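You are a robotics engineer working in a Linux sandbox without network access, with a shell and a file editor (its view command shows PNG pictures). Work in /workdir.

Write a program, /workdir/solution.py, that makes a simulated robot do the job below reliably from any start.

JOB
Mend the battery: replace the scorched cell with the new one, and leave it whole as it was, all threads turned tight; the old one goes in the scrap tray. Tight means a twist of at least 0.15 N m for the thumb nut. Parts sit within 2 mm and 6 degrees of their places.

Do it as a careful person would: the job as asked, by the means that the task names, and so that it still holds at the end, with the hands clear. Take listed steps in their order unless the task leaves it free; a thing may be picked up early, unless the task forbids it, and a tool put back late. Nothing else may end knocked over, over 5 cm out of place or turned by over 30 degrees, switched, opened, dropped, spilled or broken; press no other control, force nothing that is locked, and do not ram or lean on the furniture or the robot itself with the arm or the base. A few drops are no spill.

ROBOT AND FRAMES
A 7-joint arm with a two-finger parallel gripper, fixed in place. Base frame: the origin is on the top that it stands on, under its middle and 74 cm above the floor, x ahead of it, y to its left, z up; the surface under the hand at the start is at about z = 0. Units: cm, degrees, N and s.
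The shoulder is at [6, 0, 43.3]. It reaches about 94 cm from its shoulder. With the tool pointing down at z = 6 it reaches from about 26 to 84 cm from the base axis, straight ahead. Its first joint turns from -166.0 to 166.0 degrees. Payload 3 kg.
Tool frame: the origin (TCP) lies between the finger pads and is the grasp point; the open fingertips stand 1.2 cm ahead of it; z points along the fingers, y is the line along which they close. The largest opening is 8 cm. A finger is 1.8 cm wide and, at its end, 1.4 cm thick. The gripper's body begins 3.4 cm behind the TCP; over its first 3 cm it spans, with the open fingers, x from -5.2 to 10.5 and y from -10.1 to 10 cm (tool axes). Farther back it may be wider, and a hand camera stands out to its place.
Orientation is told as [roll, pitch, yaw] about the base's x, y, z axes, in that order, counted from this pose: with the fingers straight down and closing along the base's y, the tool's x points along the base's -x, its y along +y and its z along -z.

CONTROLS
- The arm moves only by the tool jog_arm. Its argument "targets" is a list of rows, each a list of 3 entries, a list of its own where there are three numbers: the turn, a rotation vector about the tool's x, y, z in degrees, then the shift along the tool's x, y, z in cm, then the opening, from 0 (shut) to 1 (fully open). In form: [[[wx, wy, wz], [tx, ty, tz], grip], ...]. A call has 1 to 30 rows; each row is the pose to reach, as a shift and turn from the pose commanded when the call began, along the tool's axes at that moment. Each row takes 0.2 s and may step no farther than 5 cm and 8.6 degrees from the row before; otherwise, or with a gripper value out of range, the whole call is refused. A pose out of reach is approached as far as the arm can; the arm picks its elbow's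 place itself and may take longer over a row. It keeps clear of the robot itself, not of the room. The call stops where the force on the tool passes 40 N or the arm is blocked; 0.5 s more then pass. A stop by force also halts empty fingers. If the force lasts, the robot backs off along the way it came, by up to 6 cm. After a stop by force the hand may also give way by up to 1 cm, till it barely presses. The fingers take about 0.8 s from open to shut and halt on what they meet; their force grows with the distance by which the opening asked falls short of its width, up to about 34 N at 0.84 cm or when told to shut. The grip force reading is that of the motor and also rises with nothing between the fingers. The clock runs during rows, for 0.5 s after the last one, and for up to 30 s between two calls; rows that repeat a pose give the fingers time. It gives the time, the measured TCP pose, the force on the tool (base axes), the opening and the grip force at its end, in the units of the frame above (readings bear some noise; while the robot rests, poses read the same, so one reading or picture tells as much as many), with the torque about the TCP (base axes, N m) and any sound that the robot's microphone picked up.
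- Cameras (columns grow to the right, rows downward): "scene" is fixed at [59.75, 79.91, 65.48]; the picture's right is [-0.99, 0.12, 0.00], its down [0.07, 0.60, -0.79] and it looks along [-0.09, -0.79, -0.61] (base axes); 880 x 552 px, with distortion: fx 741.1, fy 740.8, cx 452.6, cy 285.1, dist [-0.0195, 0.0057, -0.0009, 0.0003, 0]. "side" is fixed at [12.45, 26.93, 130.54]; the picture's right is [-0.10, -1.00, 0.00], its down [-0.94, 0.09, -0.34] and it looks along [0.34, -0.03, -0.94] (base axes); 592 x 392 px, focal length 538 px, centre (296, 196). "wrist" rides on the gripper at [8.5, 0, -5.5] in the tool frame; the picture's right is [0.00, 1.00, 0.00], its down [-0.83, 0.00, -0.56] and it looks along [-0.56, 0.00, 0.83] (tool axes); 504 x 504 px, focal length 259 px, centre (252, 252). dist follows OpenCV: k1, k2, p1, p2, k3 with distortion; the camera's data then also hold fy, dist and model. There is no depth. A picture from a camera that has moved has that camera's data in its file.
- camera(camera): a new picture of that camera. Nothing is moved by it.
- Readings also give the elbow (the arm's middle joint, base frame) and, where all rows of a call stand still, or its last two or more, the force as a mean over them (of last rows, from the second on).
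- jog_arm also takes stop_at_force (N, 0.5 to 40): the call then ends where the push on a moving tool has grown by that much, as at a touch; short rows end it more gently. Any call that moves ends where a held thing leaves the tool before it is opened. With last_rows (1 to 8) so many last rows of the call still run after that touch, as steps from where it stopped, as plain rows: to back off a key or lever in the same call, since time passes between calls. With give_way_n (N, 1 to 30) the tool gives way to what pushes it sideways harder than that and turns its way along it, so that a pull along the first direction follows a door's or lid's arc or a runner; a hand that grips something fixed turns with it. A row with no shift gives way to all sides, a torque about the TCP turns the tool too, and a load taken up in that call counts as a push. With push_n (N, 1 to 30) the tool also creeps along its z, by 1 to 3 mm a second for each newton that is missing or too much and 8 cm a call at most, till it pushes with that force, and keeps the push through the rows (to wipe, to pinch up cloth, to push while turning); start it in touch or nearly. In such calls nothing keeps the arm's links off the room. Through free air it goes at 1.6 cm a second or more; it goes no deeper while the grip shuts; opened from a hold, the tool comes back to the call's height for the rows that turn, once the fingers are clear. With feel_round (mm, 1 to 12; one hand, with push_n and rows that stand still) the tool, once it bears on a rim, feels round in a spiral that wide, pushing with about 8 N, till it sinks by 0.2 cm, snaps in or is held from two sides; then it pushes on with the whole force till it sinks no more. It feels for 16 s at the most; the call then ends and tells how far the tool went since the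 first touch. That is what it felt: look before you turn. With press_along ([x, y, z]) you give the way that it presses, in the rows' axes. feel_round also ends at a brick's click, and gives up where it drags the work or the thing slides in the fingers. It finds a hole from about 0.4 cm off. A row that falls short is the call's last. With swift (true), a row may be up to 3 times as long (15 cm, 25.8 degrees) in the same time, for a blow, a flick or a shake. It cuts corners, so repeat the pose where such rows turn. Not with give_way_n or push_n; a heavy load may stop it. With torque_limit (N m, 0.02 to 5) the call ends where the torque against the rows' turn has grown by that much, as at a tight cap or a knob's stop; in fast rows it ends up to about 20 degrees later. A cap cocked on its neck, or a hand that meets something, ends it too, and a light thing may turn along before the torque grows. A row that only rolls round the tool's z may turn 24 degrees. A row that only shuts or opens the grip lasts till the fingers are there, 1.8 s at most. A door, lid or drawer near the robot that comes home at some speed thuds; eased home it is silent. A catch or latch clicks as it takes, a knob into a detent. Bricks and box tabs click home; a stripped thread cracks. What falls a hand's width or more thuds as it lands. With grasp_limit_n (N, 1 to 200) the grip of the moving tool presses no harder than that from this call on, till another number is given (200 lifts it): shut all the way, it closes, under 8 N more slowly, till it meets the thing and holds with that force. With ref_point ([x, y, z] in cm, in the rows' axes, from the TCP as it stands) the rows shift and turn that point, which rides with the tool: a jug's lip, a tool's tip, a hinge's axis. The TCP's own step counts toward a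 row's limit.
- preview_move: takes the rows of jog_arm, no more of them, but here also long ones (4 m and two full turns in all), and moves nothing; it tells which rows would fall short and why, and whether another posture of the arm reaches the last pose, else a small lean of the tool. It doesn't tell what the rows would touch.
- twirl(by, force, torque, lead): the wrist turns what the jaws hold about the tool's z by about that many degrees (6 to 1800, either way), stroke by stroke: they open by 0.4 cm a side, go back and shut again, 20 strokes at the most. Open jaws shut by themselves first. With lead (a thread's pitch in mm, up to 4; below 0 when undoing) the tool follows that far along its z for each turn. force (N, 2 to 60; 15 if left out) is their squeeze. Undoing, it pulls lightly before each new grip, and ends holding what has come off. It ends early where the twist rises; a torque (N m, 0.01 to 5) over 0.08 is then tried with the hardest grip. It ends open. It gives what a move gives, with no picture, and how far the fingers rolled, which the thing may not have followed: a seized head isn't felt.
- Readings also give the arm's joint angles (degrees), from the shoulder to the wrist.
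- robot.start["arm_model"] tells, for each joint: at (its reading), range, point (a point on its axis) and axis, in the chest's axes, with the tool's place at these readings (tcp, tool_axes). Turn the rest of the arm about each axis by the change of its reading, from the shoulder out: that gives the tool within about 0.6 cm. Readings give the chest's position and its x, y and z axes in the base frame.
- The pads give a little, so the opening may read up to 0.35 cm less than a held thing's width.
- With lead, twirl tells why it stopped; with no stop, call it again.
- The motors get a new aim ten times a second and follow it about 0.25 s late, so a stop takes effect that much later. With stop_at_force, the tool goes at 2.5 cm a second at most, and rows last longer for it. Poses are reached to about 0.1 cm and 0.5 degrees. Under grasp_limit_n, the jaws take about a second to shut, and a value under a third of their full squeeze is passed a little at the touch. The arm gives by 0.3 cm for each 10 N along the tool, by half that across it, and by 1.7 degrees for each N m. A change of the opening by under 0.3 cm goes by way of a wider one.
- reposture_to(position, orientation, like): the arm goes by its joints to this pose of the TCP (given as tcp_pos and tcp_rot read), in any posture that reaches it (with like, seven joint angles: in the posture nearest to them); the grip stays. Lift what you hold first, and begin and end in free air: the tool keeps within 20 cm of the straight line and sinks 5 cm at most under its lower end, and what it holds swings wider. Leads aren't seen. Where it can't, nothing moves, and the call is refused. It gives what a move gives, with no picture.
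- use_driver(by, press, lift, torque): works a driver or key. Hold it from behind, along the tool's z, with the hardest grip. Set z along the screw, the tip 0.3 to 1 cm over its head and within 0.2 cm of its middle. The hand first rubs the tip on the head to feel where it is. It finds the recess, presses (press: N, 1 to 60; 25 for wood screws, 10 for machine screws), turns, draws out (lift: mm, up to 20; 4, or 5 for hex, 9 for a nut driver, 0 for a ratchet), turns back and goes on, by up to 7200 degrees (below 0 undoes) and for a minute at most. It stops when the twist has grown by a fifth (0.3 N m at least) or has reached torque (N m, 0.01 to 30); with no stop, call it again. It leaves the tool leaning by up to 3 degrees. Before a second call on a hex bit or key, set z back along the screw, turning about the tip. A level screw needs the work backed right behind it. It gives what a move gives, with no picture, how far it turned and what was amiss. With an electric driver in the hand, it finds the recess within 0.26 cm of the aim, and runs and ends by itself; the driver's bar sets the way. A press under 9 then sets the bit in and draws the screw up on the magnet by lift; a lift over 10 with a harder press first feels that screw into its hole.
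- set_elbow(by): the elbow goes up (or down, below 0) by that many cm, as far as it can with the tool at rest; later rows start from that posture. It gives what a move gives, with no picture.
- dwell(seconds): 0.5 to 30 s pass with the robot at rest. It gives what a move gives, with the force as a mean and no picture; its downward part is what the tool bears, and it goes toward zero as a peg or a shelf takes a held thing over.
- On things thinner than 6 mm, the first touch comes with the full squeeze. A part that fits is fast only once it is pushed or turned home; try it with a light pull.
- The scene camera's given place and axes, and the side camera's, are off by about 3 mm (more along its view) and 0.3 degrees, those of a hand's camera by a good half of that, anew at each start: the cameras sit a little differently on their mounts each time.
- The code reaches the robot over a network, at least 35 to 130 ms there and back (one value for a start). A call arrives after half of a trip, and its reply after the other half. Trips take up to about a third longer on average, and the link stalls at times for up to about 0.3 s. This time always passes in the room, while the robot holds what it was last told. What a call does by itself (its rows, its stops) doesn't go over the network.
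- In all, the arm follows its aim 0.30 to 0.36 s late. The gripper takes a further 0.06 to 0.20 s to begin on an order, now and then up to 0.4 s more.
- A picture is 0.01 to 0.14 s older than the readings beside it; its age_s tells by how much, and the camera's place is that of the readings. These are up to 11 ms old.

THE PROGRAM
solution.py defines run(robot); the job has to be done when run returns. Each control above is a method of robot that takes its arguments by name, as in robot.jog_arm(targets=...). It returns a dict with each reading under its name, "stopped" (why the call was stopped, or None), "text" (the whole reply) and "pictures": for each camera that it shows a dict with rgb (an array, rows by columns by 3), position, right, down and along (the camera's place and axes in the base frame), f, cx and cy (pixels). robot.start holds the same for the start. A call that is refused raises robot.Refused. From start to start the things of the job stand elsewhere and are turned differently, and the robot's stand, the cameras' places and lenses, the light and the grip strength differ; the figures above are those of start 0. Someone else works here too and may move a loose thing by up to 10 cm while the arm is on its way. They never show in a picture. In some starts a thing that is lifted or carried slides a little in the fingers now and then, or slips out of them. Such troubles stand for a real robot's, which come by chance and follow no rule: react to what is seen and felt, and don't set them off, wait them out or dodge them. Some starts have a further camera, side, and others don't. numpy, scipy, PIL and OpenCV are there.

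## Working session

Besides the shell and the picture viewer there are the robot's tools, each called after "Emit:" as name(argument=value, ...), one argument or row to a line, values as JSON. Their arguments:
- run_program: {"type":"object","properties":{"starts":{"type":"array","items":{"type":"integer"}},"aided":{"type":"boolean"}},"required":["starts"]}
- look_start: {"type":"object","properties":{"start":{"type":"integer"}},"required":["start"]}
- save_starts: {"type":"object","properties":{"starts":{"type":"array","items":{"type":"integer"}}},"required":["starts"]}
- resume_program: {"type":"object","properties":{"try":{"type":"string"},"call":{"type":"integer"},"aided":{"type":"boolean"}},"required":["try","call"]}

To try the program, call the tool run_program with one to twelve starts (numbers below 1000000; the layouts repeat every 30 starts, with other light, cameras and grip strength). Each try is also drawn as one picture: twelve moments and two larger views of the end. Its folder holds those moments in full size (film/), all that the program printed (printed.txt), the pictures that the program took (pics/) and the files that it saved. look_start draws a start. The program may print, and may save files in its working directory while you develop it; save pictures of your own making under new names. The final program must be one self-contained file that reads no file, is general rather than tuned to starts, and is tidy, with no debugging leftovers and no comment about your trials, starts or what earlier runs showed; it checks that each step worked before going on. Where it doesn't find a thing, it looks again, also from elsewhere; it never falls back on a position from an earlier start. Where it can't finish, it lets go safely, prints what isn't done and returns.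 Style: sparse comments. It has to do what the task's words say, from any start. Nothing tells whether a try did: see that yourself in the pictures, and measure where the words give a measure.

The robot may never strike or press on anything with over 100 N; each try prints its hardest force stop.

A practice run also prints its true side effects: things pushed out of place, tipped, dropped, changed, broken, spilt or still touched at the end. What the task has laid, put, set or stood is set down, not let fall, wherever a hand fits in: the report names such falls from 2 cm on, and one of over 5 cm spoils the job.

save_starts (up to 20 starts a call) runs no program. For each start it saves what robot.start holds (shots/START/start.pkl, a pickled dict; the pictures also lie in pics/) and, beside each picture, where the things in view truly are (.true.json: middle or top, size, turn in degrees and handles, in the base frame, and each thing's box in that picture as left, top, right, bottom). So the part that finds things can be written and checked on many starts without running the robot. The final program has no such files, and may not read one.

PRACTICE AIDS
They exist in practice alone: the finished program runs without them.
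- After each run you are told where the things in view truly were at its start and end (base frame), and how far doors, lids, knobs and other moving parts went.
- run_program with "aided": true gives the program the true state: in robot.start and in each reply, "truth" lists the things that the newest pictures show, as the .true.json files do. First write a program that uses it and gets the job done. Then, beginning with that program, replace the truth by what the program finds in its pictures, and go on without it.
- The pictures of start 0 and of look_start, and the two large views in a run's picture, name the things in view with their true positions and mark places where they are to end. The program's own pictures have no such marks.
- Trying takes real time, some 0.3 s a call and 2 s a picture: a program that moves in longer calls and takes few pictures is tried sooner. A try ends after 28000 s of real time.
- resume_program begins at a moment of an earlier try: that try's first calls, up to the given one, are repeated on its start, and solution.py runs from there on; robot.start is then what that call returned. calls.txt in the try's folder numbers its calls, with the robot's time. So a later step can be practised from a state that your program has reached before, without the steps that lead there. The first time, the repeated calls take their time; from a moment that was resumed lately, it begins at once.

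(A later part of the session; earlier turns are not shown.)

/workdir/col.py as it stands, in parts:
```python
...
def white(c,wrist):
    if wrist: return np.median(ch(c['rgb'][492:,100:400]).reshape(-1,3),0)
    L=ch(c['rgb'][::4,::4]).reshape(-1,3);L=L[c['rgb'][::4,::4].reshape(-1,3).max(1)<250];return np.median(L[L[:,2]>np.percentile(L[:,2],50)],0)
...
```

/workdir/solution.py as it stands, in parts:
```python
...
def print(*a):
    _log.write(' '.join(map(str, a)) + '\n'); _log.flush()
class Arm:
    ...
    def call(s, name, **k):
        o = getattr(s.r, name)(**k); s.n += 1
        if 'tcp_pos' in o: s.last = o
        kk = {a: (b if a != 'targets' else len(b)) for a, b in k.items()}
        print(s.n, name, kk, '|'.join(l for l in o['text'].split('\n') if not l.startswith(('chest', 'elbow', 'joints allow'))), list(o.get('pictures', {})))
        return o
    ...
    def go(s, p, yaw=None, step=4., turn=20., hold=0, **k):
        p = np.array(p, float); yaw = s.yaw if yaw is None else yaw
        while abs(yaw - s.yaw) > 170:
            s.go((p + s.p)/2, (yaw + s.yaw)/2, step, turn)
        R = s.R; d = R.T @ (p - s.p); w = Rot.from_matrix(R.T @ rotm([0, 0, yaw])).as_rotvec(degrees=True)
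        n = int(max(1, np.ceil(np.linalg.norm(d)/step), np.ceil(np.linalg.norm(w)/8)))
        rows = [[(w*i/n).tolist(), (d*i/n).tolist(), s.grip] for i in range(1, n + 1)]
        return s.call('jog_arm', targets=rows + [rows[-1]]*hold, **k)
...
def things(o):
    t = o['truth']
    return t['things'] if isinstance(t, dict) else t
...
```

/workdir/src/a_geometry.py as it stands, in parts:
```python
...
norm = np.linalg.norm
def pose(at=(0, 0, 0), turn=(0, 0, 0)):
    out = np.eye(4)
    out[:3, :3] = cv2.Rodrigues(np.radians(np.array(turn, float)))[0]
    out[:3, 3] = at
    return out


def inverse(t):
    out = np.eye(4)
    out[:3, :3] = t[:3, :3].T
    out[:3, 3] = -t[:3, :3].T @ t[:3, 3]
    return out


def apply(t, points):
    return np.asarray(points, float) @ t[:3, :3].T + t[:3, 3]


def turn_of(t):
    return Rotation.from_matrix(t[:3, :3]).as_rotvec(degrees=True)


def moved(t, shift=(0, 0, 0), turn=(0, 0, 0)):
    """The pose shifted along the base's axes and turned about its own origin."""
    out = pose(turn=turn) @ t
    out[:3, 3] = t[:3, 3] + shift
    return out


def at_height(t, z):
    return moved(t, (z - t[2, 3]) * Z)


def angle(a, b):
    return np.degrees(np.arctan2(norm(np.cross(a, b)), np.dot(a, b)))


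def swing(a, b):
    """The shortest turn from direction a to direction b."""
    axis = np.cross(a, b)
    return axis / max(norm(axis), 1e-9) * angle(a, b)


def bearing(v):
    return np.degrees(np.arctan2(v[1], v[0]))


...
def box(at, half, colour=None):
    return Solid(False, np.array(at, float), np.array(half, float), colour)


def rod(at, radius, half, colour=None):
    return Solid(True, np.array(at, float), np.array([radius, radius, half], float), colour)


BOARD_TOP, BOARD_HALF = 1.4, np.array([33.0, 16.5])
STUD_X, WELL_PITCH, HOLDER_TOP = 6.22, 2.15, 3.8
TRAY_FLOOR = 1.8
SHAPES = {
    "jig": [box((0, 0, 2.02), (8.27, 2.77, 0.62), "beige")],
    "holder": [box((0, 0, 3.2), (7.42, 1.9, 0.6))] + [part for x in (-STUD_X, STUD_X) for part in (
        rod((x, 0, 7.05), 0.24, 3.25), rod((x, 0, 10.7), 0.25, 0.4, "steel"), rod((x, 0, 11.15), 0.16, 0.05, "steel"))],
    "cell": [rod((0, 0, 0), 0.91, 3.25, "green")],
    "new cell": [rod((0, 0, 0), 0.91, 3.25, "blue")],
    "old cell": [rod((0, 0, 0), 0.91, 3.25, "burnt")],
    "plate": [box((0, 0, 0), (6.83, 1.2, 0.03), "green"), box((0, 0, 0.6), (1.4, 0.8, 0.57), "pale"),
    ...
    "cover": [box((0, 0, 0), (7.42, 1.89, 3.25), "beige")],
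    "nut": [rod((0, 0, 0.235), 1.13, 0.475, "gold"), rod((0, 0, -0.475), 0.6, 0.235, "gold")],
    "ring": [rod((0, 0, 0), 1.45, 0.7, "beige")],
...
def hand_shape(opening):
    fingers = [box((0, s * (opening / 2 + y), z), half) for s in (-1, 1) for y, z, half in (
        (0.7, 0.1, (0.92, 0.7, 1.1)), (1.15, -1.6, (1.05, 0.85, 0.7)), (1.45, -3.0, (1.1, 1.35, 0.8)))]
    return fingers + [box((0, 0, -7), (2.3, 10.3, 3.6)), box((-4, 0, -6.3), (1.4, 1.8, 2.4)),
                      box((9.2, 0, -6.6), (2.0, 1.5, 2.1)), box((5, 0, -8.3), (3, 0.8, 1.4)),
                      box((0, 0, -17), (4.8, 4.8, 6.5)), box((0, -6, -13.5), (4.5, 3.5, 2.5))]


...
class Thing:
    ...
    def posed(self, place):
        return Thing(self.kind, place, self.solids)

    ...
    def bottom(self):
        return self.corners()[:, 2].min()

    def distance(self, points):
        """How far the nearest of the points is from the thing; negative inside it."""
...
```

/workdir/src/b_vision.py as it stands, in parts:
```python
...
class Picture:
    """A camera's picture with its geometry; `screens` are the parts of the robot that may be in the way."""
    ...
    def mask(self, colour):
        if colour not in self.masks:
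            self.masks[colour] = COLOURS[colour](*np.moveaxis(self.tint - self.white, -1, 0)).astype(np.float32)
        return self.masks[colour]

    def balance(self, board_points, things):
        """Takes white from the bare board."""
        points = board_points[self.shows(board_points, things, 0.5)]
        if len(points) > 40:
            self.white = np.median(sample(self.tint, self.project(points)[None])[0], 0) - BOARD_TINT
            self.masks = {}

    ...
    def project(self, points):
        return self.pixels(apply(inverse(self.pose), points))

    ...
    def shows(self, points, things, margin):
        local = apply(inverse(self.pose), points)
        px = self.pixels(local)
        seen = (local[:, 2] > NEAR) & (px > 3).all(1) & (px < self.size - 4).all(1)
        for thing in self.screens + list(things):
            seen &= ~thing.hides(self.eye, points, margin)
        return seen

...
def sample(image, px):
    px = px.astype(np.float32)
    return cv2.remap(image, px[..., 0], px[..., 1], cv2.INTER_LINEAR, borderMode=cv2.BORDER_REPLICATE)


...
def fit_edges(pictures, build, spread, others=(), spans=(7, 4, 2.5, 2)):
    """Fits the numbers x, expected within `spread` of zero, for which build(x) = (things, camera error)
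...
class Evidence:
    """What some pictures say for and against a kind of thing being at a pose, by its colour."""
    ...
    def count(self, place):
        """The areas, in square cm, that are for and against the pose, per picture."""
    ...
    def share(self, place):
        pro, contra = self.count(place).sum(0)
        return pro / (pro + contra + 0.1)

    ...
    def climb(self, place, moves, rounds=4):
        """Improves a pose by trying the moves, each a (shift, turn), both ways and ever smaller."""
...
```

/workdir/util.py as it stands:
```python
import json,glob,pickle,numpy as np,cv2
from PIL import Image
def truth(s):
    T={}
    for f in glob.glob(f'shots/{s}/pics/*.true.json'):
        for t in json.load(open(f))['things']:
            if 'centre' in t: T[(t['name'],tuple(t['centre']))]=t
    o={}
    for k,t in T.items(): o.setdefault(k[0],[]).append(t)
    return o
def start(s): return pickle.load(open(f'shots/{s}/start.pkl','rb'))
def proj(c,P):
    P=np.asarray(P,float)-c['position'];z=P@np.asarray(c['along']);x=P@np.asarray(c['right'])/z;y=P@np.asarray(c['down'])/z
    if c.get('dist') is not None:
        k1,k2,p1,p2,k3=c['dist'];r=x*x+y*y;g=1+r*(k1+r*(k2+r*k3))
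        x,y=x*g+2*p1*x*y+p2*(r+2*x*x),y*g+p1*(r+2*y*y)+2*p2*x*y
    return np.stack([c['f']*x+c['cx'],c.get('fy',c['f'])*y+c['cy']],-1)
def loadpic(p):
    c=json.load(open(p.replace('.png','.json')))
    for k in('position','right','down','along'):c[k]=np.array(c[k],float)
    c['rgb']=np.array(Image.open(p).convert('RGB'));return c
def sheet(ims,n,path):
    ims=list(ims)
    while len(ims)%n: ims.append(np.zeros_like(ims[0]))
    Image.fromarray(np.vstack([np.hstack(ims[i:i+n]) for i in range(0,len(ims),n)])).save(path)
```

View /workdir/view/a.png

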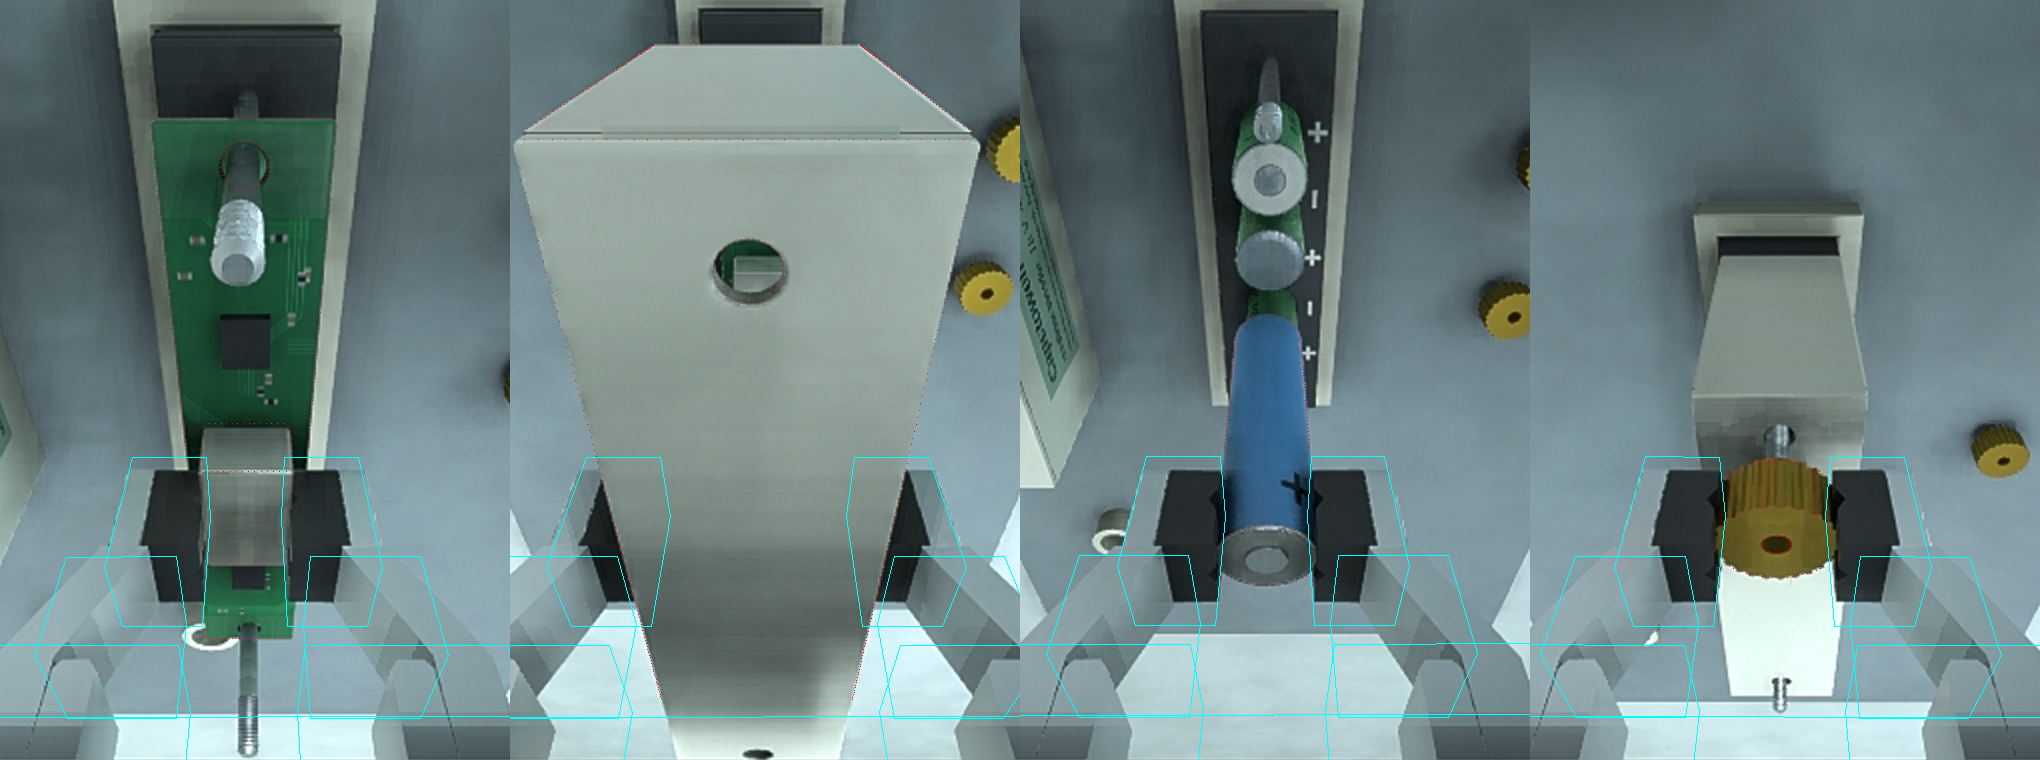

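```bash
cd /workdir; sed -i 's/rod((0, 0, 0.235), 1.13,/rod((0, 0, 0.235), 1.145,/' src/a_geometry.py
cat > src/c_arm.py <<'E'
# ---------------------------------------------------------------- arm

DOWN = pose(turn=180 * Y)
SHOULDER = np.array([6.0, 0.0, 43.3])
FULL_OPENING = 8.0
YAW_RANGE = 150


class Failure(Exception):
    """The job cannot go on."""


class Setback(Exception):
    """A step did not work and may be tried again."""


def tool_pose(at, yaw, lean=(0, 0, 0)):
    return pose(at, lean) @ pose(turn=yaw * Z) @ DOWN


def middle_yaw(at):
    return bearing(at - SHOULDER) + 45


def yaw_and_lean(tool):
    lean = swing(-Z, tool[:3, 2])
    yaw, middle = bearing(-(pose(turn=-lean) @ tool)[:3, 0]), middle_yaw(tool[:3, 3])
    return middle + (yaw - middle + 180) % 360 - 180, lean


def blend(a, b, shares):
    """Tool poses between two others, turning the way that the last joint allows."""
    (yaw_a, lean_a), (yaw_b, lean_b) = yaw_and_lean(a), yaw_and_lean(b)
    return [tool_pose((a + (b - a) * s)[:3, 3], yaw_a + (yaw_b - yaw_a) * s, lean_a + (lean_b - lean_a) * s)
            for s in shares]


def span_between(a, b):
    (yaw_a, lean_a), (yaw_b, lean_b) = yaw_and_lean(a), yaw_and_lean(b)
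    return norm(b[:3, 3] - a[:3, 3]), abs(yaw_b - yaw_a) + norm(lean_b - lean_a)


def wrist_reach(tool):
    axis = tool[:3, 2]
    flange = tool[:3, 3] - 20.7 * axis - SHOULDER
    return np.hypot(norm(np.cross(flange, axis)) - 8.8, flange @ axis)


def within_reach(at, near=34.0, far=76.0):
    out = (at - SHOULDER) * (1, 1, 0)
    return at + out * (np.clip(norm(out), near, far) / norm(out) - 1)


class Arm:
    def __init__(self, robot):
        self.robot, self.state = robot, robot.start
        self.model = {key: np.array(value, float) for key, value in robot.start["arm_model"].items()}
        self.chest = pose(robot.start["chest position"])
        self.aim = self.tool
        self.grip = min(1.0, self.opening / FULL_OPENING)
        self.held_width = None

    @property
    def tool(self):
        out = pose(self.state["tcp_pos"])
        out[:3, :3] = Rotation.from_euler("xyz", self.state["tcp_rot"], degrees=True).as_matrix()
        return out @ DOWN

    @property
    def opening(self):
        return self.state["opening"]

    @property
    def joints(self):
        return np.array(self.state["joint angles"])

    def chain(self, joints):
        t, points, axes = self.chest, [], []
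        for point, axis, turn in zip(self.model["point"], self.model["axis"], joints - self.model["at"]):
            points.append(apply(t, point))
            axes.append(t[:3, :3] @ axis)
            t = t @ pose(point, axis * turn) @ pose(-point)
        tool = pose(self.model["tcp"])
        tool[:3, :3] = self.model["tool_axes"].T
        return np.array(points), np.array(axes), t @ tool

    def posture(self, tool):
        """Joint angles for a tool pose with the elbow up, or None."""
        if not 21.3 < wrist_reach(tool) < 70.8:
            return None
        heading = bearing(tool[:3, 3] - SHOULDER)
        joints = np.array([heading, 25, 0, 120, 0, 35, heading - yaw_and_lean(tool)[0]])
        low, high = (self.model["range"] + (3, -3)).T
        ease = np.array([1, 1, 0.1, 1, 0.5, 1, 1])
        for _ in range(40):
            points, axes, now = self.chain(joints)
            miss = np.r_[tool[:3, 3] - now[:3, 3], 30 * np.radians(turn_of(tool @ inverse(now)))]
            if norm(miss) < 0.1:
                return joints
            slopes = np.hstack([np.cross(axes, now[:3, 3] - points), 30 * axes]).T
            step = np.degrees(ease * (slopes.T @ np.linalg.solve(slopes * ease @ slopes.T + np.eye(6), miss)))
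            joints = np.clip(joints + step * min(1, 20 / abs(step).max()), low, high)
        return None

    def links(self):
        points, _, tool = self.chain(self.joints)
        ends = [SHOULDER * (1, 1, 0), points[1], points[3], points[5], points[6] + 14 * -tool[:3, 2], points[6]]
        return [Thing("arm", pose((a + b) / 2, swing(Z, b - a)), [rod((0, 0, 0), 7, norm(b - a) / 2 + extra)])
                for a, b, extra in zip(ends, ends[1:], (5, 5, 5, 5, 2))]

    def call(self, control, **arguments):
        self.state = getattr(self.robot, control)(**arguments)
        if control != "dwell" and (control != "jog_arm" or self.state["stopped"] or "out of reach" in self.state["text"]):
            self.aim = self.tool
        if self.held_width and (self.opening < self.held_width - 0.45 or "left" in (self.state["stopped"] or "")):
            self.held_width = None
            raise Setback("it slipped out of the fingers")
        return self.state

    def follow(self, path, **options):
        """Runs through the poses; says whether it got to the last one."""
        for first in range(0, len(path), 21):
            part = path[first:first + 21]
            steps = [inverse(self.aim) @ t for t in part]
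            self.aim = part[-1]
            self.call("jog_arm", targets=[[turn_of(t).tolist(), t[:3, 3].tolist(), self.grip] for t in steps], **options)
            if self.aim is not part[-1]:
                return False
        return True

    def move(self, tool):
        far, turn = span_between(self.aim, tool)
        rows = int(max(far / (2.5 if self.held_width else 4), turn / 8)) + 1
        shares = [0.25 / rows] + [(i + 0.85) / rows for i in range(rows)] + [1, 1]
        if not self.follow(blend(self.aim, tool, shares)):
            far, turn = span_between(self.tool, tool)
            if self.state["stopped"] or far > 0.4 or turn > 2:
                raise Setback("the arm did not get to its place")

    def creep(self, tool, force, step=0.5):
        """Moves slowly till it feels a touch; says whether it went all the way without one."""
        far, turn = span_between(self.aim, tool)
        rows = int(max(far / step, turn / 4)) + 1
        return self.follow(blend(self.aim, tool, np.arange(1, rows + 1) / rows), stop_at_force=force)

    def settle(self, tool, point=(0, 0, 0)):
        """Moves to a pose and trims it till the point, given in the tool's axes, is where it should be."""
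        self.move(tool)
        for _ in range(5):
            shift, turn = apply(tool, point) - apply(self.tool, point), turn_of(tool @ inverse(self.tool))
            if norm(shift[:2]) < 0.045 and abs(shift[2]) < 0.09 and abs(turn).max() < 0.45:
                return
            self.aim = moved(self.aim, -0.45 * shift, -0.3 * turn)
            self.follow([tool, tool])

    def jaws(self, opening, **options):
        self.grip, self.held_width = min(1.0, opening / FULL_OPENING), None
        self.follow([self.aim], **options)

    def picture(self, camera):
        return self.wrap(camera, self.robot.camera(camera=camera))

    def wrap(self, camera, reply):
        hand = hand_shape(self.opening)
        if camera == "wrist":
            return Picture(reply["pictures"][camera], [Thing("hand", self.tool, hand[:7])])
        return Picture(reply["pictures"][camera], [Thing("hand", self.tool, hand)] + self.links())


E
cat > src/d_bench.py <<'E'
# ---------------------------------------------------------------- what is where

SEAT = {"nut": 11.01, "cover": 7.05, "plate": 8.44, "new cell": 5.05, "old cell": 5.05, "cell": 5.05}
LEAST_PATCH = {"nut": 0.8, "cover": 12, "plate": 2.5, "new cell": 1.2, "old cell": 2.5, "ring": 2, "tray": 12}
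ROUND = ("nut", "new cell", "old cell", "ring")
UPRIGHT, LYING, INVERTED = 0 * X, 90 * Y, 180 * X
RESTS = {
    "nut": [UPRIGHT, INVERTED, LYING],
    "cover": [UPRIGHT, 90 * X, INVERTED, LYING],
    "plate": [UPRIGHT, INVERTED, 110 * X],
    "new cell": [UPRIGHT, LYING],
    "old cell": [UPRIGHT, LYING],
    "tray": [UPRIGHT],
}
FLAT = (0.5, 0.5, 0.001, 0.001, 0.001, 4)
BOARD_POINTS = np.array([(x, y, BOARD_TOP) for x in np.arange(-30, 31, 1.5) for y in np.arange(-15, 16, 1.5)])
OVER_ALL, OVER_PACK = 33.0, 14.5


def resting(thing, level=BOARD_TOP):
    return moved(thing.pose, (level - thing.bottom()) * Z)


class Bench:
    """The things on the work board, as far as the cameras tell."""

    def __init__(self, arm):
        self.arm = arm
        self.fixed_cameras = [name for name in arm.robot.start["pictures"] if name != "wrist"]
        self.errors, self.whites = {}, {}
        self.things, self.loose, self.lost = [], [], []
        self.frame = self.leaflet = self.held = None

    def others(self, *left_out):
        return [t for t in self.things if t not in left_out and t not in self.lost]

    def evidence(self, thing, pictures):
        return Evidence(thing.kind, pictures, self.others(thing) + [self.leaflet])

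    def spot(self, x, y, z):
        return apply(self.frame, (x, y, z))

    def on_board(self, points, margin=0.0):
        return (abs(apply(inverse(self.frame), points)[..., :2]) < BOARD_HALF - margin).all(-1)

    def look(self, camera="wrist"):
        picture = self.arm.picture(camera)
        picture.pose = picture.given @ self.errors.get(camera, np.eye(4))
        if self.frame is not None:
            picture.balance(apply(self.frame, BOARD_POINTS), self.things)
            picture.white[:2] = self.whites.setdefault(camera, picture.white[:2])
        return picture

    def look_from(self, at, yaw):
        self.travel(tool_pose(within_reach(at), yaw))
        return self.look()

    def look_on(self):
        return [self.look(camera) for camera in self.fixed_cameras]

    # -- clearance

    def gap(self, thing, left_out=()):
        points = np.vstack([t.points() for t in self.others(self.held, *left_out)])
        return thing.distance(points[norm(points - thing.at, axis=1) < 19])

    def hand_fits(self, tool, opening, target=None, margin=0.4):
        hand = Thing("hand", tool, hand_shape(opening))
        body = Thing("hand", tool, hand.solids[6:])
        corners = hand.corners()
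        floor = BOARD_TOP * self.on_board(corners, -1.0)
        return ((corners[:, 2] - floor).min() > 0.08 and body.bottom() > BOARD_TOP + 0.6
                and self.leaflet.distance(corners) > 1 and self.gap(hand, [target]) > margin
                and self.gap(body, [target]) > margin + 0.2)

    def travel(self, tool):
        """Goes up as far as needed, across, and down to the pose."""
        arm = self.arm
        level = max(arm.aim[2, 3], tool[2, 3])
        if self.frame is not None:
            far, turn = span_between(arm.aim, tool)
            way = blend(arm.aim, tool, np.linspace(0, 1, int(far / 1.5 + turn / 8) + 2))
            while level < 24 and not all(self.passes(at_height(t, level)) for t in way):
                level += 1
        for target in (at_height(arm.aim, level), at_height(tool, level), tool):
            far, turn = span_between(arm.aim, target)
            if far > 0.02 or turn > 0.1:
                arm.move(target)

    def passes(self, tool):
        if self.held:
            load = self.held.posed(tool @ self.in_hand)
            if load.bottom() < BOARD_TOP + 0.6 or self.gap(load) < 1.0:
                return False
        return self.hand_fits(tool, self.arm.opening, margin=1.2)

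    # -- the first look

    def sight_pack(self, pictures):
        """The pose of a beige box with a gold nut on either end, standing on the grey board."""
        nuts, covers = Evidence("nut", pictures, []), Evidence("cover", pictures, [])
        blobs = [blob for blob in nuts.blobs(SEAT["nut"] + 0.3, 1.8) if blob[0] < 9]
        best, found = 0.72, None
        for (_, a, picture, _), (_, b, other, _) in itertools.combinations(blobs, 2):
            if picture is not other or abs(norm(a - b) - 2 * STUD_X) > 0.9:
                continue
            middle = (a + b) / 2 * (1, 1, 0)
            along = (a - b) * np.sign(np.cos(np.radians(bearing(a - b) - middle_yaw(middle))))
            frame = pose(middle, bearing(along) * Z)
            around = apply(frame, BOARD_POINTS)
            around = around[picture.shows(around, [], 0)]
            if len(around) > 100:
                tint = sample(picture.tint, picture.project(around)[None])[0, :, :2]
                plain = np.mean(norm(tint - np.median(tint, 0), axis=1) < 0.05)
                merit = min(plain + 0.1, covers.share(frame @ pose(SEAT["cover"] * Z)))
                if merit > best:
                    best, found = merit, frame
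        return found

    def find_pack(self):
        arm = self.arm
        arm.jaws(FULL_OPENING)
        arm.move(at_height(arm.aim, max(OVER_ALL, arm.aim[2, 3])))
        for heading in (None, 20, -25, 65, -70, 110):
            if heading is not None:
                self.travel(tool_pose(apply(pose(SHOULDER, heading * Z), (42, 0, -3)), heading))
            frame = self.sight_pack(self.look_on() + [self.look()])
            if frame is not None:
                frame = self.sight_pack([self.look_from(apply(frame, (-5, 0, OVER_ALL)), bearing(frame[:3, 0]))])
            if frame is not None:
                return frame
        raise Failure("the battery was not found")

    def lay_out(self, frame):
        self.frame, self.yaw = frame, bearing(frame[:3, 0])
        self.jig, self.holder = Thing("jig", frame), Thing("holder", frame)
        self.cover = Thing("cover", frame @ pose(SEAT["cover"] * Z))
        self.nuts = [Thing("nut", frame @ pose((x, 0, SEAT["nut"]))) for x in (-STUD_X, STUD_X)]
        self.things = [self.jig, self.holder, self.cover] + self.nuts
        # The leaflet leans back from the board's long edge and faces the scene camera.
        self.front = np.sign(apply(inverse(frame), self.arm.robot.start["pictures"]["scene"]["position"])[1])
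        self.leaflet = Thing("leaflet", frame @ pose(-17.8 * self.front * Y, 26 * self.front * X),
                             [box((0, -3 * self.front, 16), (28, 3, 16))])
        return self.things

    def survey(self):
        """Finds everything, and the cameras' errors on their mounts, from views all round the pack."""
        rough = self.find_pack()
        self.lay_out(rough)
        views = [self.look()]
        for x, y, z, turn in ((0, 0, 16, 0), (0, -3, 15, -90), (0, 0, 27, -90), (0, 0, 27, 90), (0, 3, 15, 90),
                              (0, 0, 16, 155), (8, 0, 14.5, 0), (13, 0, 24, 0)):
            views.append(self.look_from(self.spot(x, y, z), self.yaw + turn))

        def build(x):
            return self.lay_out(rough @ pose((x[0], x[1], 0), x[2] * Z)), pose(x[3:6], x[6:])

        x, quality = fit_edges(views, build, [1, 1, 3] + [0.25] * 6, spans=(14, 9, 5, 2.5, 2))
        if quality < 0.55:
            raise Failure("the battery does not look as it should")
        _, self.errors["wrist"] = build(x)
        for view in views:
            view.pose = view.given @ self.errors["wrist"]
        self.travel(tool_pose(within_reach(self.spot(-12, 8 * self.front, 28)), self.yaw))
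        views.append(self.look())
        for camera, view in zip(self.fixed_cameras, self.look_on()):
            x, _ = fit_edges([view], lambda x: (self.things, pose(turn=x)), [0.5] * 3, spans=(10, 6, 3, 2))
            self.errors[camera] = pose(turn=x)
            view.pose = view.given @ self.errors[camera]
            views.append(view)
        self.tray, self.new_cell = Thing("tray", self.frame), Thing("new cell", self.frame)
        for thing in (self.tray, self.new_cell):
            self.things.append(thing)
            self.loose.append(thing)
            self.lost.append(thing)
        self.recheck(views)
        for thing in list(self.lost):
            self.search(thing)
        for _ in range(4):
            ring = Thing("ring", self.frame)
            if not self.spot_upright(ring, self.evidence(ring, views)):
                break
            self.things.append(ring)

    # -- keeping track

    def spot_upright(self, thing, evidence, to_beat=0.0):
        """Moves the thing to where the pictures show it standing on the board, if they do."""
        height = BOARD_TOP + (thing.solids[0].half[2] if thing.kind != "tray" else 1.3)
        tried, found = [], False
        for _, at, _, _ in evidence.blobs(height, LEAST_PATCH[thing.kind]):
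            if len(tried) == 4 or not self.on_board(at, -2) or any(norm(at - t) < 1.5 for t in tried):
                continue
            tried.append(at)
            seeds = [resting(thing.posed(pose(at, (bearing(thing.pose[:3, 0]) + turn) * Z)))
                     for turn in ((0,) if thing.kind in ROUND else range(-80, 90, 20))]
            score, place = evidence.climb(max(seeds, key=evidence.score), ON_LEVEL[:2 if thing.kind in ROUND else 3])
            if score > to_beat + LEAST_PATCH[thing.kind] and evidence.share(place) > 0.65:
                to_beat, thing.pose, found = score, place, True
        return found

    def recheck(self, pictures):
        """Follows loose things that are no longer where they were; says whether any were."""
        changed = False
        for thing in self.loose:
            if thing is self.held:
                continue
            evidence = self.evidence(thing, pictures)
            pro, contra = (0, 0) if thing in self.lost else evidence.count(thing.pose).sum(0)
            if pro > 3 * contra + LEAST_PATCH[thing.kind]:
                continue
            if thing in (self.tray, self.new_cell) and thing.pose[2, 2] > 0.99 and self.spot_upright(
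                    thing, evidence, max(0, pro - 0.8 * contra)):
                self.lost = [t for t in self.lost if t is not thing]
                changed = True
            elif contra > pro + 2 * LEAST_PATCH[thing.kind]:
                self.lost.append(thing)
                changed = True
        return changed

    def search(self, thing):
        raise Failure(f"the {thing.kind} was not found")


E
cat > src/e_job.py <<'E'
# ---------------------------------------------------------------- handling

Grasp = namedtuple("Grasp", "cost tool width opening")

# Where to grip, in the part's frame: cost, place of the TCP, width between the pads.
GRIPS = {
    "nut": [(0, (0, 0, 0.72), 2.25)],
    "new cell": [(0, (0, 0, 2.95), 1.82)],
    "old cell": [(0, (0, 0, 2.95), 1.82)],
    "plate": [(0, (0, 0, 1.42), 1.6)],
    "cover": [(abs(x) * 3, (x, 0, 2.3), 3.8) for x in (0, -1.5, 1.5, -3, 3)],
}
# How far above its seat a part is when it first meets the pack, and when it meets its studs or well.
ENTRY = {"nut": (0.9, 0.9), "new cell": (6.5, 2.0), "plate": (2.9, 2.9), "cover": (7.4, 1.15)}


class Job:
    def __init__(self, robot):
        self.arm = Arm(robot)
        self.bench = Bench(self.arm)
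        self.bias = np.eye(4)

    # -- planning

    def grasps(self, thing):
        """Tool poses that could grip the thing as it lies, the plainest first."""
        out = []
        for cost, at, width in GRIPS[thing.kind]:
            if thing.kind in ROUND:
                spins = self.bench.yaw - bearing(thing.pose[:3, 0]) + np.arange(0, 360, 15)
            else:
                spins = (0, 180)
            for spin, pitch in itertools.product(spins, (0, -10, 10, -20, 20, -30, 30, -40, 40)):
                tool = thing.pose @ pose(at, spin * Z) @ pose(turn=pitch * Y) @ DOWN
                yaw, lean = yaw_and_lean(tool)
                if abs(yaw - middle_yaw(tool[:3, 3])) < YAW_RANGE:
                    out.append(Grasp(cost + norm(lean) + abs(yaw - self.bench.yaw) / 20, tool, width, width + 1.3))
        return sorted(out, key=lambda grasp: grasp.cost)

    def can_lower(self, tool, opening, target, margin=0.4):
        return (abs(yaw_and_lean(tool)[0] - middle_yaw(tool[:3, 3])) < YAW_RANGE
                and all(21.5 < wrist_reach(at_height(tool, z)) < 70.5 for z in (tool[2, 3], 12, 19))
                and all(self.bench.hand_fits(moved(tool, z * Z), opening, target, margin) for z in (0, 2, 4, 6))
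                and self.arm.posture(tool) is not None)

    def choose_grasp(self, thing):
        for margin in (0.7, 0.3):
            for grasp in self.grasps(thing):
                if self.can_lower(grasp.tool, grasp.opening, thing, margin if thing in self.bench.loose else 0.2):
                    return grasp
        raise Failure(f"there is no way to grip the {thing.kind}")

    def free_places(self, thing):
        """Upright poses on the bare board, the handiest first."""
        bench, out = self.bench, []
        for x, y in itertools.product(np.arange(-28, 29, 2.0), np.arange(-13.5, 14, 1.5)):
            at = bench.spot(x, y, 0)
            reach = norm((at - SHOULDER)[:2])
            cost = (norm((at - thing.at)[:2]) + 3 * max(0, 44 - reach, reach - 68) + 1.5 * max(0, abs(y) - 10)
                    + 3 * (y * bench.front < 0) + 1.5 * max(0, 13 - norm((at - bench.new_cell.at)[:2])))
            if 35 < reach < 75 and (abs(x) > 11 or abs(y) > 6):
                out += [(cost + abs(turn) / 30, x, y, turn) for turn in (0, 90, -90)]
        for room in (2.5, 1.2):
            for _, x, y, turn in sorted(out):
                yield bench.frame @ pose((x, y, 0), turn * Z), room

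    def upright_tool(self, place):
        """The tool pose that holds the load upright at a place, with the hand turned as the place is."""
        bench = self.bench
        tool = place @ inverse(bench.in_hand)
        turn = bearing(place[:3, 0]) - yaw_and_lean(tool)[0]
        if bench.held.kind not in ROUND:
            turn = 180 * round(turn / 180)
        return place @ pose(turn=turn * Z) @ inverse(bench.in_hand)

    def parking(self):
        bench, thing = self.bench, self.bench.held
        for place, room in self.free_places(thing):
            load = thing.posed(resting(thing.posed(place)))
            if bench.on_board(load.corners(), 1.0).all() and bench.gap(load) > room:
                tool = self.upright_tool(load.pose)
                if self.can_lower(tool, self.arm.opening + 1.5, thing, room * 0.6):
                    return tool
        raise Failure(f"there is no free place for the {thing.kind}")

    # -- picking and placing

    def pick(self, thing):
        """Looks at the thing again, grips it and notes how it sits in the hand."""
        arm, bench = self.arm, self.bench
        grasp = self.reach_for(thing)
        arm.jaws(0)
        if not -0.4 < arm.opening - grasp.width < 0.15:
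            raise Setback("the fingers did not close on it")
        self.take(thing, thing.pose)

    def reach_for(self, thing):
        arm, bench = self.arm, self.bench
        for _ in range(4):
            for missing in list(bench.lost):
                bench.search(missing)
            grasp = self.choose_grasp(thing)
            bench.travel(at_height(grasp.tool, OVER_PACK))
            if not bench.recheck([bench.look(), bench.look("scene")]):
                break
        else:
            raise Setback("things are not where they were")
        relative = inverse(thing.pose) @ grasp.tool
        arm.jaws(grasp.opening)
        arm.move(moved(grasp.tool, 3.5 * Z))
        picture = bench.look()
        place, quality = refine(thing, [picture], bench.others(thing), FLAT, spans=(12, 7, 4, 2.5, 2))
        if thing.kind in ROUND:
            place = moved(thing.pose, place[:3, 3] - thing.at)
        if thing not in bench.loose and (thing.kind in ROUND or norm(place[:3, 3] - thing.at) > 0.25):
            place = thing.pose
        elif quality < 0.45 or bench.evidence(thing, [picture]).share(place) < 0.55:
            raise Setback("it is not where it was")
        thing.pose, tool = place, place @ relative
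        arm.move(moved(tool, 2.8 * Z))
        if not arm.creep(moved(tool, 0.1 * Z), 4) and arm.tool[2, 3] > tool[2, 3] + 0.3:
            raise Setback("the hand met something on its way down")
        arm.settle(tool)
        return grasp

    def take(self, thing, place):
        arm, bench = self.arm, self.bench
        arm.grip, arm.held_width = 0.0, arm.opening
        bench.held, bench.in_hand = thing, inverse(arm.tool) @ place
        self.bias = np.eye(4)
        if thing.kind in ROUND:
            # One view judges a small round part's distance poorly, so only changes from this view on count.
            bench.in_hand[1, 3] = 0
            known = bench.in_hand
            self.check_load()
            if norm(known[:3, 3] - bench.in_hand[:3, 3]) < 0.3:
                self.bias, bench.in_hand = known @ inverse(bench.in_hand), known

    def check_load(self):
        """Measures how the held thing sits between the pads by now."""
        bench, tool = self.bench, self.arm.tool
        thing = bench.held
        thing.pose = tool @ inverse(self.bias) @ bench.in_hand
        picture, others = bench.look(), bench.others(thing)
        spread = (0.3, 0.04, 0.3, 0.5, 6, 0.7)
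        place, quality = refine(thing, [picture], others, spread, tool[:3, :3])
        x, y, z = tool[:3, :3].T
        _, slid = bench.evidence(thing, [picture]).climb(thing.pose, [(0.4 * x, 0 * Z), (0.4 * z, 0 * Z), (0 * Z, 5 * y)])
        slid, better = refine(thing.posed(slid), [picture], others, spread, tool[:3, :3], (16, 10, 7, 4, 2.5, 2))
        if better > quality + 0.04:
            place, quality = slid, better
        bench.in_hand = self.bias @ inverse(tool) @ place
        thing.pose = tool @ bench.in_hand
        return picture

    def lift_out(self, height):
        arm = self.arm
        top = moved(arm.aim, height * Z)
        for force in (6, 9, 12, 12):
            if arm.creep(top, force):
                return
        raise Setback("it sticks")

    def set_down(self, planner):
        """Carries the load to the tool pose that the planner gives, feels for the ground and lets go."""
        arm, bench = self.arm, self.bench
        tool = planner()
        for _ in range(4):
            bench.travel(at_height(tool, max(tool[2, 3] + 5, 13)))
            before = tool
            bench.recheck([self.check_load(), bench.look("scene")])
            tool = planner()
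            if max(span_between(before, tool)) < 6:
                break
        bench.travel(at_height(tool, arm.aim[2, 3]))
        arm.move(moved(tool, 2.0 * Z))
        if arm.creep(moved(tool, 0.5 * Z), 3):
            arm.creep(moved(tool, -1.0 * Z), 2.5, 0.12)
        if arm.tool[2, 3] > tool[2, 3] + 1.6:
            raise Setback("something is in the way")
        self.let_go()

    def let_go(self):
        arm, bench = self.arm, self.bench
        self.check_load()
        bench.held = None
        arm.jaws(arm.opening + 1.3)
        arm.creep(moved(arm.aim, 2.5 * Z), 6)
        self.rise()

    def rise(self):
        if self.arm.aim[2, 3] < OVER_PACK:
            self.arm.move(at_height(self.arm.aim, OVER_PACK))

    def park(self):
        bench, thing = self.bench, self.bench.held
        self.set_down(self.parking)
        thing.pose = resting(thing.posed(moved(thing.pose, turn=swing(thing.pose[:3, 2], Z))))
        if thing not in bench.loose:
            bench.loose.append(thing)

    # -- taking apart

    def unscrew(self, nut):
        arm = self.arm
        self.reach_for(nut)
        for _ in range(7):
            if "come off" in (arm.call("twirl", by=-1800, force=30, lead=-THREAD_MM)["stopped"] or ""):
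                break
        else:
            raise Failure("a thumb nut does not come off")
        self.take(nut, at_height(nut.pose, arm.tool[2, 3] - 0.72))
        self.lift_out(1.5)

    def remove(self, thing):
        if thing.kind == "nut":
            self.unscrew(thing)
        else:
            self.pick(thing)
            self.lift_out(ENTRY[thing.kind][0] + 1.2)
        self.park()

    def remove_cover(self):
        bench = self.bench
        self.plate = Thing("plate", bench.frame @ pose(SEAT["plate"] * Z))
        self.cells = [Thing("cell", bench.frame @ pose((i * WELL_PITCH, 0, SEAT["cell"]))) for i in range(-2, 3)]
        self.pick(bench.cover)
        self.lift_out(ENTRY["cover"][0] + 1.2)
        bench.things += [self.plate] + self.cells
        self.park()

    def find_scorched(self):
        bench = self.bench
        picture = bench.look_from(bench.spot(0, 0, OVER_PACK), bench.yaw - 90 * bench.front)
        green = [sample(picture.mask("green"), picture.project(apply(cell.pose, [
            (x, 0.8 * bench.front, z) for x in (-0.3, 0, 0.3) for z in np.arange(0, 2.9, 0.2)]))[None]).mean()
            for cell in self.cells]
        order = np.argsort(green)
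        if green[order[1]] - green[order[0]] < 0.25:
            raise Failure("no cell looks scorched")
        self.old_cell = self.cells[order[0]]
        self.old_cell.kind, self.old_cell.solids = "old cell", SHAPES["old cell"]
        self.well = (order[0] - 2) * WELL_PITCH

    def tray_place(self):
        """A tool pose that lays the old cell in the tray, or stands it there if the hand has no room to lean."""
        bench, cell = self.bench, self.bench.held
        floor = bench.tray.bottom() + TRAY_FLOOR - BOARD_TOP
        turns = (0, 180, 30, -30, 150, -150, 60, -60, 120, -120, 90, -90)
        for lean, turn, shift in itertools.product((60, 52, 0), turns, (0, -2.5, 2.5)):
            if lean and (shift or abs(np.cos(np.radians(turn))) < 0.8):
                continue
            centre = bench.tray.pose @ pose(shift * X, turn * Z)
            tool = centre @ pose(-0.4 * X * bool(lean), -lean * Y) @ inverse(centre) @ self.upright_tool(centre)
            for side in (1, -1):
                tool = centre @ pose(0.4 * side * X * bool(lean), side * lean * Y) @ inverse(centre) @ self.upright_tool(centre)
                tool = moved(tool, (floor - cell.posed(tool @ bench.in_hand).bottom()) * Z)
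                if self.can_lower(tool, 3.2, cell, 0.5):
                    return tool
        raise Failure("the hand cannot get at the scrap tray")

    def scrap(self):
        self.find_scorched()
        self.pick(self.old_cell)
        self.lift_out(7.7)
        self.set_down(self.tray_place)

    # -- putting together

    def find_studs(self):
        bench = self.bench
        pictures = [bench.look_from(bench.spot(x, 0, OVER_PACK), bench.yaw) for x in (0, 9)]
        place, quality = refine(bench.holder.posed(bench.frame), pictures, bench.others(bench.holder),
                                (0.06, 0.06, 0.001, 0.001, 0.001, 0.4), spans=(4, 2.5, 2))
        if quality > 0.5:
            bench.holder.pose = place

    def seat(self, kind, x=0.0):
        return self.bench.holder.pose @ pose((x, 0, SEAT[kind]))

    def insert(self, seat, slack=0.0):
        """Lowers the held part onto its seat, to within `slack` above it."""
        arm, bench = self.arm, self.bench
        thing = bench.held
        clear, entry = ENTRY[thing.kind]
        tip = (0, 0, {"new cell": -3.25, "cover": 3.25}.get(thing.kind, 0))

        def tool_at(height, offset=(0, 0)):
            place = seat @ pose((*offset, height))
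            return self.upright_tool(place) if thing.kind in ROUND else place @ inverse(bench.in_hand)

        bench.travel(tool_at(clear + 2.0))
        self.check_load()
        arm.settle(tool_at(clear + 0.6), apply(bench.in_hand, tip))
        if clear > entry and not arm.creep(tool_at(entry + 0.6), 3):
            raise Setback("it does not go in")
        for offset in ((0, 0), (0, 0), (0.14, 0), (-0.14, 0), (0, 0.12), (0, -0.12), (0.28, 0), (-0.28, 0)):
            self.check_load()
            arm.settle(tool_at(entry + 0.35, offset), apply(bench.in_hand, tip))
            for height, force, step in ((entry - 0.5, 4, 0.1), (0.4, 6, 0.3), (-0.5, 5, 0.12)):
                target = tool_at(height, offset)
                if target[2, 3] < arm.aim[2, 3] and not arm.creep(target, force, step):
                    if arm.tool[2, 3] - tool_at(0)[2, 3] < slack + 0.15 or not arm.creep(target, force + 2, step):
                        break
            if arm.tool[2, 3] - tool_at(0)[2, 3] < slack + 0.3:
                self.check_load()
                if thing.at[2] - seat[2, 3] < slack + 0.25 and angle(thing.pose[:3, 2], Z) < 4:
                    return
            arm.creep(at_height(arm.aim, tool_at(entry + 0.6)[2, 3]), 10)
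        raise Setback("it does not go in")

    def refit(self, thing, x=0.0):
        self.find_studs()
        self.pick(thing)
        self.arm.move(moved(self.arm.aim, 1.5 * Z))
        self.insert(self.seat(thing.kind, x), 0.45 * (thing.kind == "nut"))
        self.bench.loose.remove(thing)
        if thing.kind == "nut":
            self.tighten()
        else:
            self.let_go()
        thing.pose = self.seat(thing.kind, x)

    def tighten(self):
        arm = self.arm
        self.bench.held = arm.held_width = None
        for _ in range(6):
            if arm.call("twirl", by=1800, force=30, lead=THREAD_MM, torque=TIGHTEN_NM)["stopped"]:
                break
        arm.jaws(3.6)
        self.rise()

    def mend(self):
        bench = self.bench
        bench.survey()
        for nut in bench.nuts:
            self.remove(nut)
        self.remove_cover()
        self.remove(self.plate)
        self.scrap()
        self.refit(bench.new_cell, self.well)
        self.refit(self.plate)
        self.refit(bench.cover)
        for nut, x in zip(bench.nuts, (-STUD_X, STUD_X)):
            self.refit(nut, x)
        bench.look_from(bench.spot(0, 0, 24), bench.yaw)


THREAD_MM, TIGHTEN_NM = 0.8, 0.24


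def run(robot):
    job = Job(robot)
    try:
        job.mend()
    except (Failure, Setback) as why:
        print("not done:", why)
        job.arm.held_width = None
        job.bench.look(); job.rise(); job.bench.look(); job.bench.look_on(); robot.dwell(seconds=5); job.bench.look_on()
E
cat > src/z_dev.py <<'E'


# ---- development harness
import json as _json, sys as _sys, traceback as _tb, os as _os, time as _time
_L = open(_os.environ.get('DEVLOG', 'log.txt'), 'w')
np.set_printoptions(precision=2, suppress=True, linewidth=200)
def log(*a):
    _L.write(' '.join(map(str, a)) + '\n'); _L.flush()
class _Proxy:
    def __init__(s, robot):
        s.r = robot; s.start = robot.start; s.Refused = robot.Refused; s.n = 0; s.seen = {}
        s.J = open(_os.environ.get('DEVJ', 'replies.txt'), 'w'); s.save('start', {}, robot.start)
    def save(s, name, k, o):
        d = {a: b for a, b in o.items() if a != 'pictures'}
        d['pics'] = {c: [np.array(p['position']).tolist(), p['age_s'], int(np.asarray(p['rgb'], np.int64).sum())] for c, p in o.get('pictures', {}).items()}
        s.J.write(_json.dumps([name, k, d], default=lambda v: np.asarray(v).tolist()) + '\n'); s.J.flush()
    def __getattr__(s, name):
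        def f(**k):
            o = getattr(s.r, name)(**k); s.n += 1; s.save(name, k, o)
            st = '/'.join([fr.name for fr in _tb.extract_stack()[:-1] if fr.name not in ('run', '<module>', '_run_code', '_run_module_as_main', 'mend', 'call', 'follow', 'picture', 'g', '<lambda>', '<listcomp>', 'persist')])
            if name == 'camera': log(s.n, st, k['camera'])
            elif 'tcp_pos' in o:
                extra = [l[:110] for l in o['text'].split('\n') if not l.startswith(('time', 'tcp_', 'contact_f', 'wrist_t', 'opening', 'gripper_f', 'joint', 'elbow', 'chest', 'mean f', 'stops so'))]
                log(s.n, st, name[:5], 't', o['time'], o['tcp_pos'], o['tcp_rot'], 'op', o['opening'], 'Fz', o['contact_force'][2], 'j5', o['joint angles'][4:6], '|'.join(extra).replace('the force on the tool changed by as much as was asked; the commanded pose now lies on the row', 'TOUCH'))
            else: log(s.n, st, name, o['text'].replace('\n', '|'))
            if 'truth' in o and name == 'camera':
                t = o['truth']; t = t['things'] if isinstance(t, dict) else t
                for q in t:
                    if 'centre' not in q or q['name'] in ('leaflet', 'grey work board'): continue
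                    v = np.r_[q['centre'], q['tilt']/10]; old = s.seen.setdefault(q['name'], [])
                    if not any(abs(v - w).max() < .15 for w in old[-{'battery cell': 9, 'thumb nut': 30}.get(q['name'], 1):]):
                        old.append(v); log('   TRUTH', q['name'], q['centre'], 'yaw', q['yaw'], 'tilt', q['tilt'])
            return o
        return f
def _after(cls, name, show):
    old = getattr(cls, name)
    def g(self, *a, **k):
        t = _time.process_time(); r = old(self, *a, **k); m = show(self, r, *a)
        if m is not None: log('   #', name, m, 'cpu %.1f' % (_time.process_time() - t))
        return r
    setattr(cls, name, g)
def _d(t): return f"{t.kind} {t.at} yaw {bearing(t.pose[:3, 0]):.1f} up {t.pose[:3, 2]}"
_refine = refine
def refine(thing, *a, **k):
    p, q = _refine(thing, *a, **k); log('   . refine', _d(thing.posed(p)), 'd', p[:3, 3] - thing.at, 'q %.2f' % q); return p, q
_after(Bench, 'survey', lambda s, r: '; '.join(_d(t) for t in s.things) + str({c: (e[:3, 3], turn_of(e)) for c, e in s.errors.items()}))
_after(Bench, 'recheck', lambda s, r, *a: ('CHANGED ' + '; '.join(_d(t) for t in s.loose) + ' lost ' + str([t.kind for t in s.lost])) if r else None)
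_after(Bench, 'search', lambda s, r, t: 'FOUND ' + _d(t))
_after(Job, 'check_load', lambda s, r, *a: f"{_d(s.bench.held)} in hand {s.bench.in_hand[:3, 3]} {swing(-Z, s.bench.in_hand[:3, 2])}")
def _init(self, *a):
    Exception.__init__(self, *a); log('   !!', type(self).__name__, *a)
Setback.__init__ = Failure.__init__ = _init
_run = run
def run(robot):
    _run(_Proxy(robot)); log('END cpu', _time.process_time())
E
cat > mk.sh <<'E'
cd /workdir; cat src/[a-y]_*.py > solution.py; if [ "$1" != final ]; then cat src/z_dev.py >> solution.py; fi; python3 -c "import ast;ast.parse(open('/workdir/solution.py').read())"
E
bash mk.sh; cat > t4.py <<'E'
import os,time;os.environ['DEVLOG']='/tmp/l';os.environ['DEVJ']='/tmp/j'
from util import *
exec(open('solution.py').read())
class R: pass
for s in range(30):
    r=R();r.start=start(s);a=Arm(r);b=Bench(a);C=np.array(truth(s)['pack cover'][0]['centre']);o=[]
    for cams in (['scene'],['scene','side','wrist']):
        f=b.sight_pack([a.wrap(c,r.start) for c in cams]);o.append(None if f is None else (round(float(norm(f[:2,3]-C[:2])),1),round(float(bearing(f[:3,0])))))
    print(s,o,end='; ')
t=time.time();print(a.posture(tool_pose(np.array([49.09,14.53,17.09]),45)),a.posture(tool_pose(np.array([75,36,7.]),45)),a.posture(tool_pose(np.array([38,0,7.]),45)),time.time()-t)
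E
python3 t4.py
```

```text
0 [(0.3, 45), (0.5, 45)]; 1 [(0.3, 45), (0.7, 45)]; 2 [(0.7, 45), (0.4, 45)]; 3 [(0.7, 45), (0.7, 45)]; 4 [(0.4, 45), (0.1, 45)]; 5 [(0.4, 45), (0.2, 45)]; 6 [(0.3, 45), (0.4, 45)]; 7 [(0.3, 45), (0.3, 45)]; 8 [(0.3, 45), (0.4, 45)]; 9 [(0.6, 45), (0.1, 45)]; 10 [(0.1, 45), (0.1, 45)]; 11 [(0.7, 45), (0.7, 45)]; 12 [(0.9, 45), (0.2, 45)]; 13 [(0.1, 45), (0.1, 45)]; 14 [(0.2, 45), (0.3, 45)]; 15 [(0.3, 45), (0.3, 45)]; 16 [(0.7, 45), (0.2, 45)]; 17 [(0.5, 45), (0.5, 45)]; 18 [(0.4, 45), (0.4, 45)]; 19 [(0.4, 45), (0.2, 45)]; 20 [(1.0, 45), (0.6, 45)]; 21 [(0.7, 45), (0.2, 45)]; 22 [(0.8, 45), (0.4, 45)]; 23 [(0.6, 45), (0.6, 45)]; 24 [(0.4, 45), (0.4, 45)]; 25 [(0.6, 45), (0.6, 45)]; 26 [(0.6, 45), (0.2, 45)]; 27 [(0.7, 45), (0.4, 45)]; 28 [(0.3, 45), (0.6, 45)]; 29 [(0.6, 45), (0.3, 45)]; [ 18.65  15.73   0.   145.49  -0.    18.77 -26.35] [ 27.56  76.66  -0.    47.7   -0.    55.63 -17.44] [  0.02  28.97   0.01 162.17   0.   -11.15 -44.98] 0.005045652389526367
```

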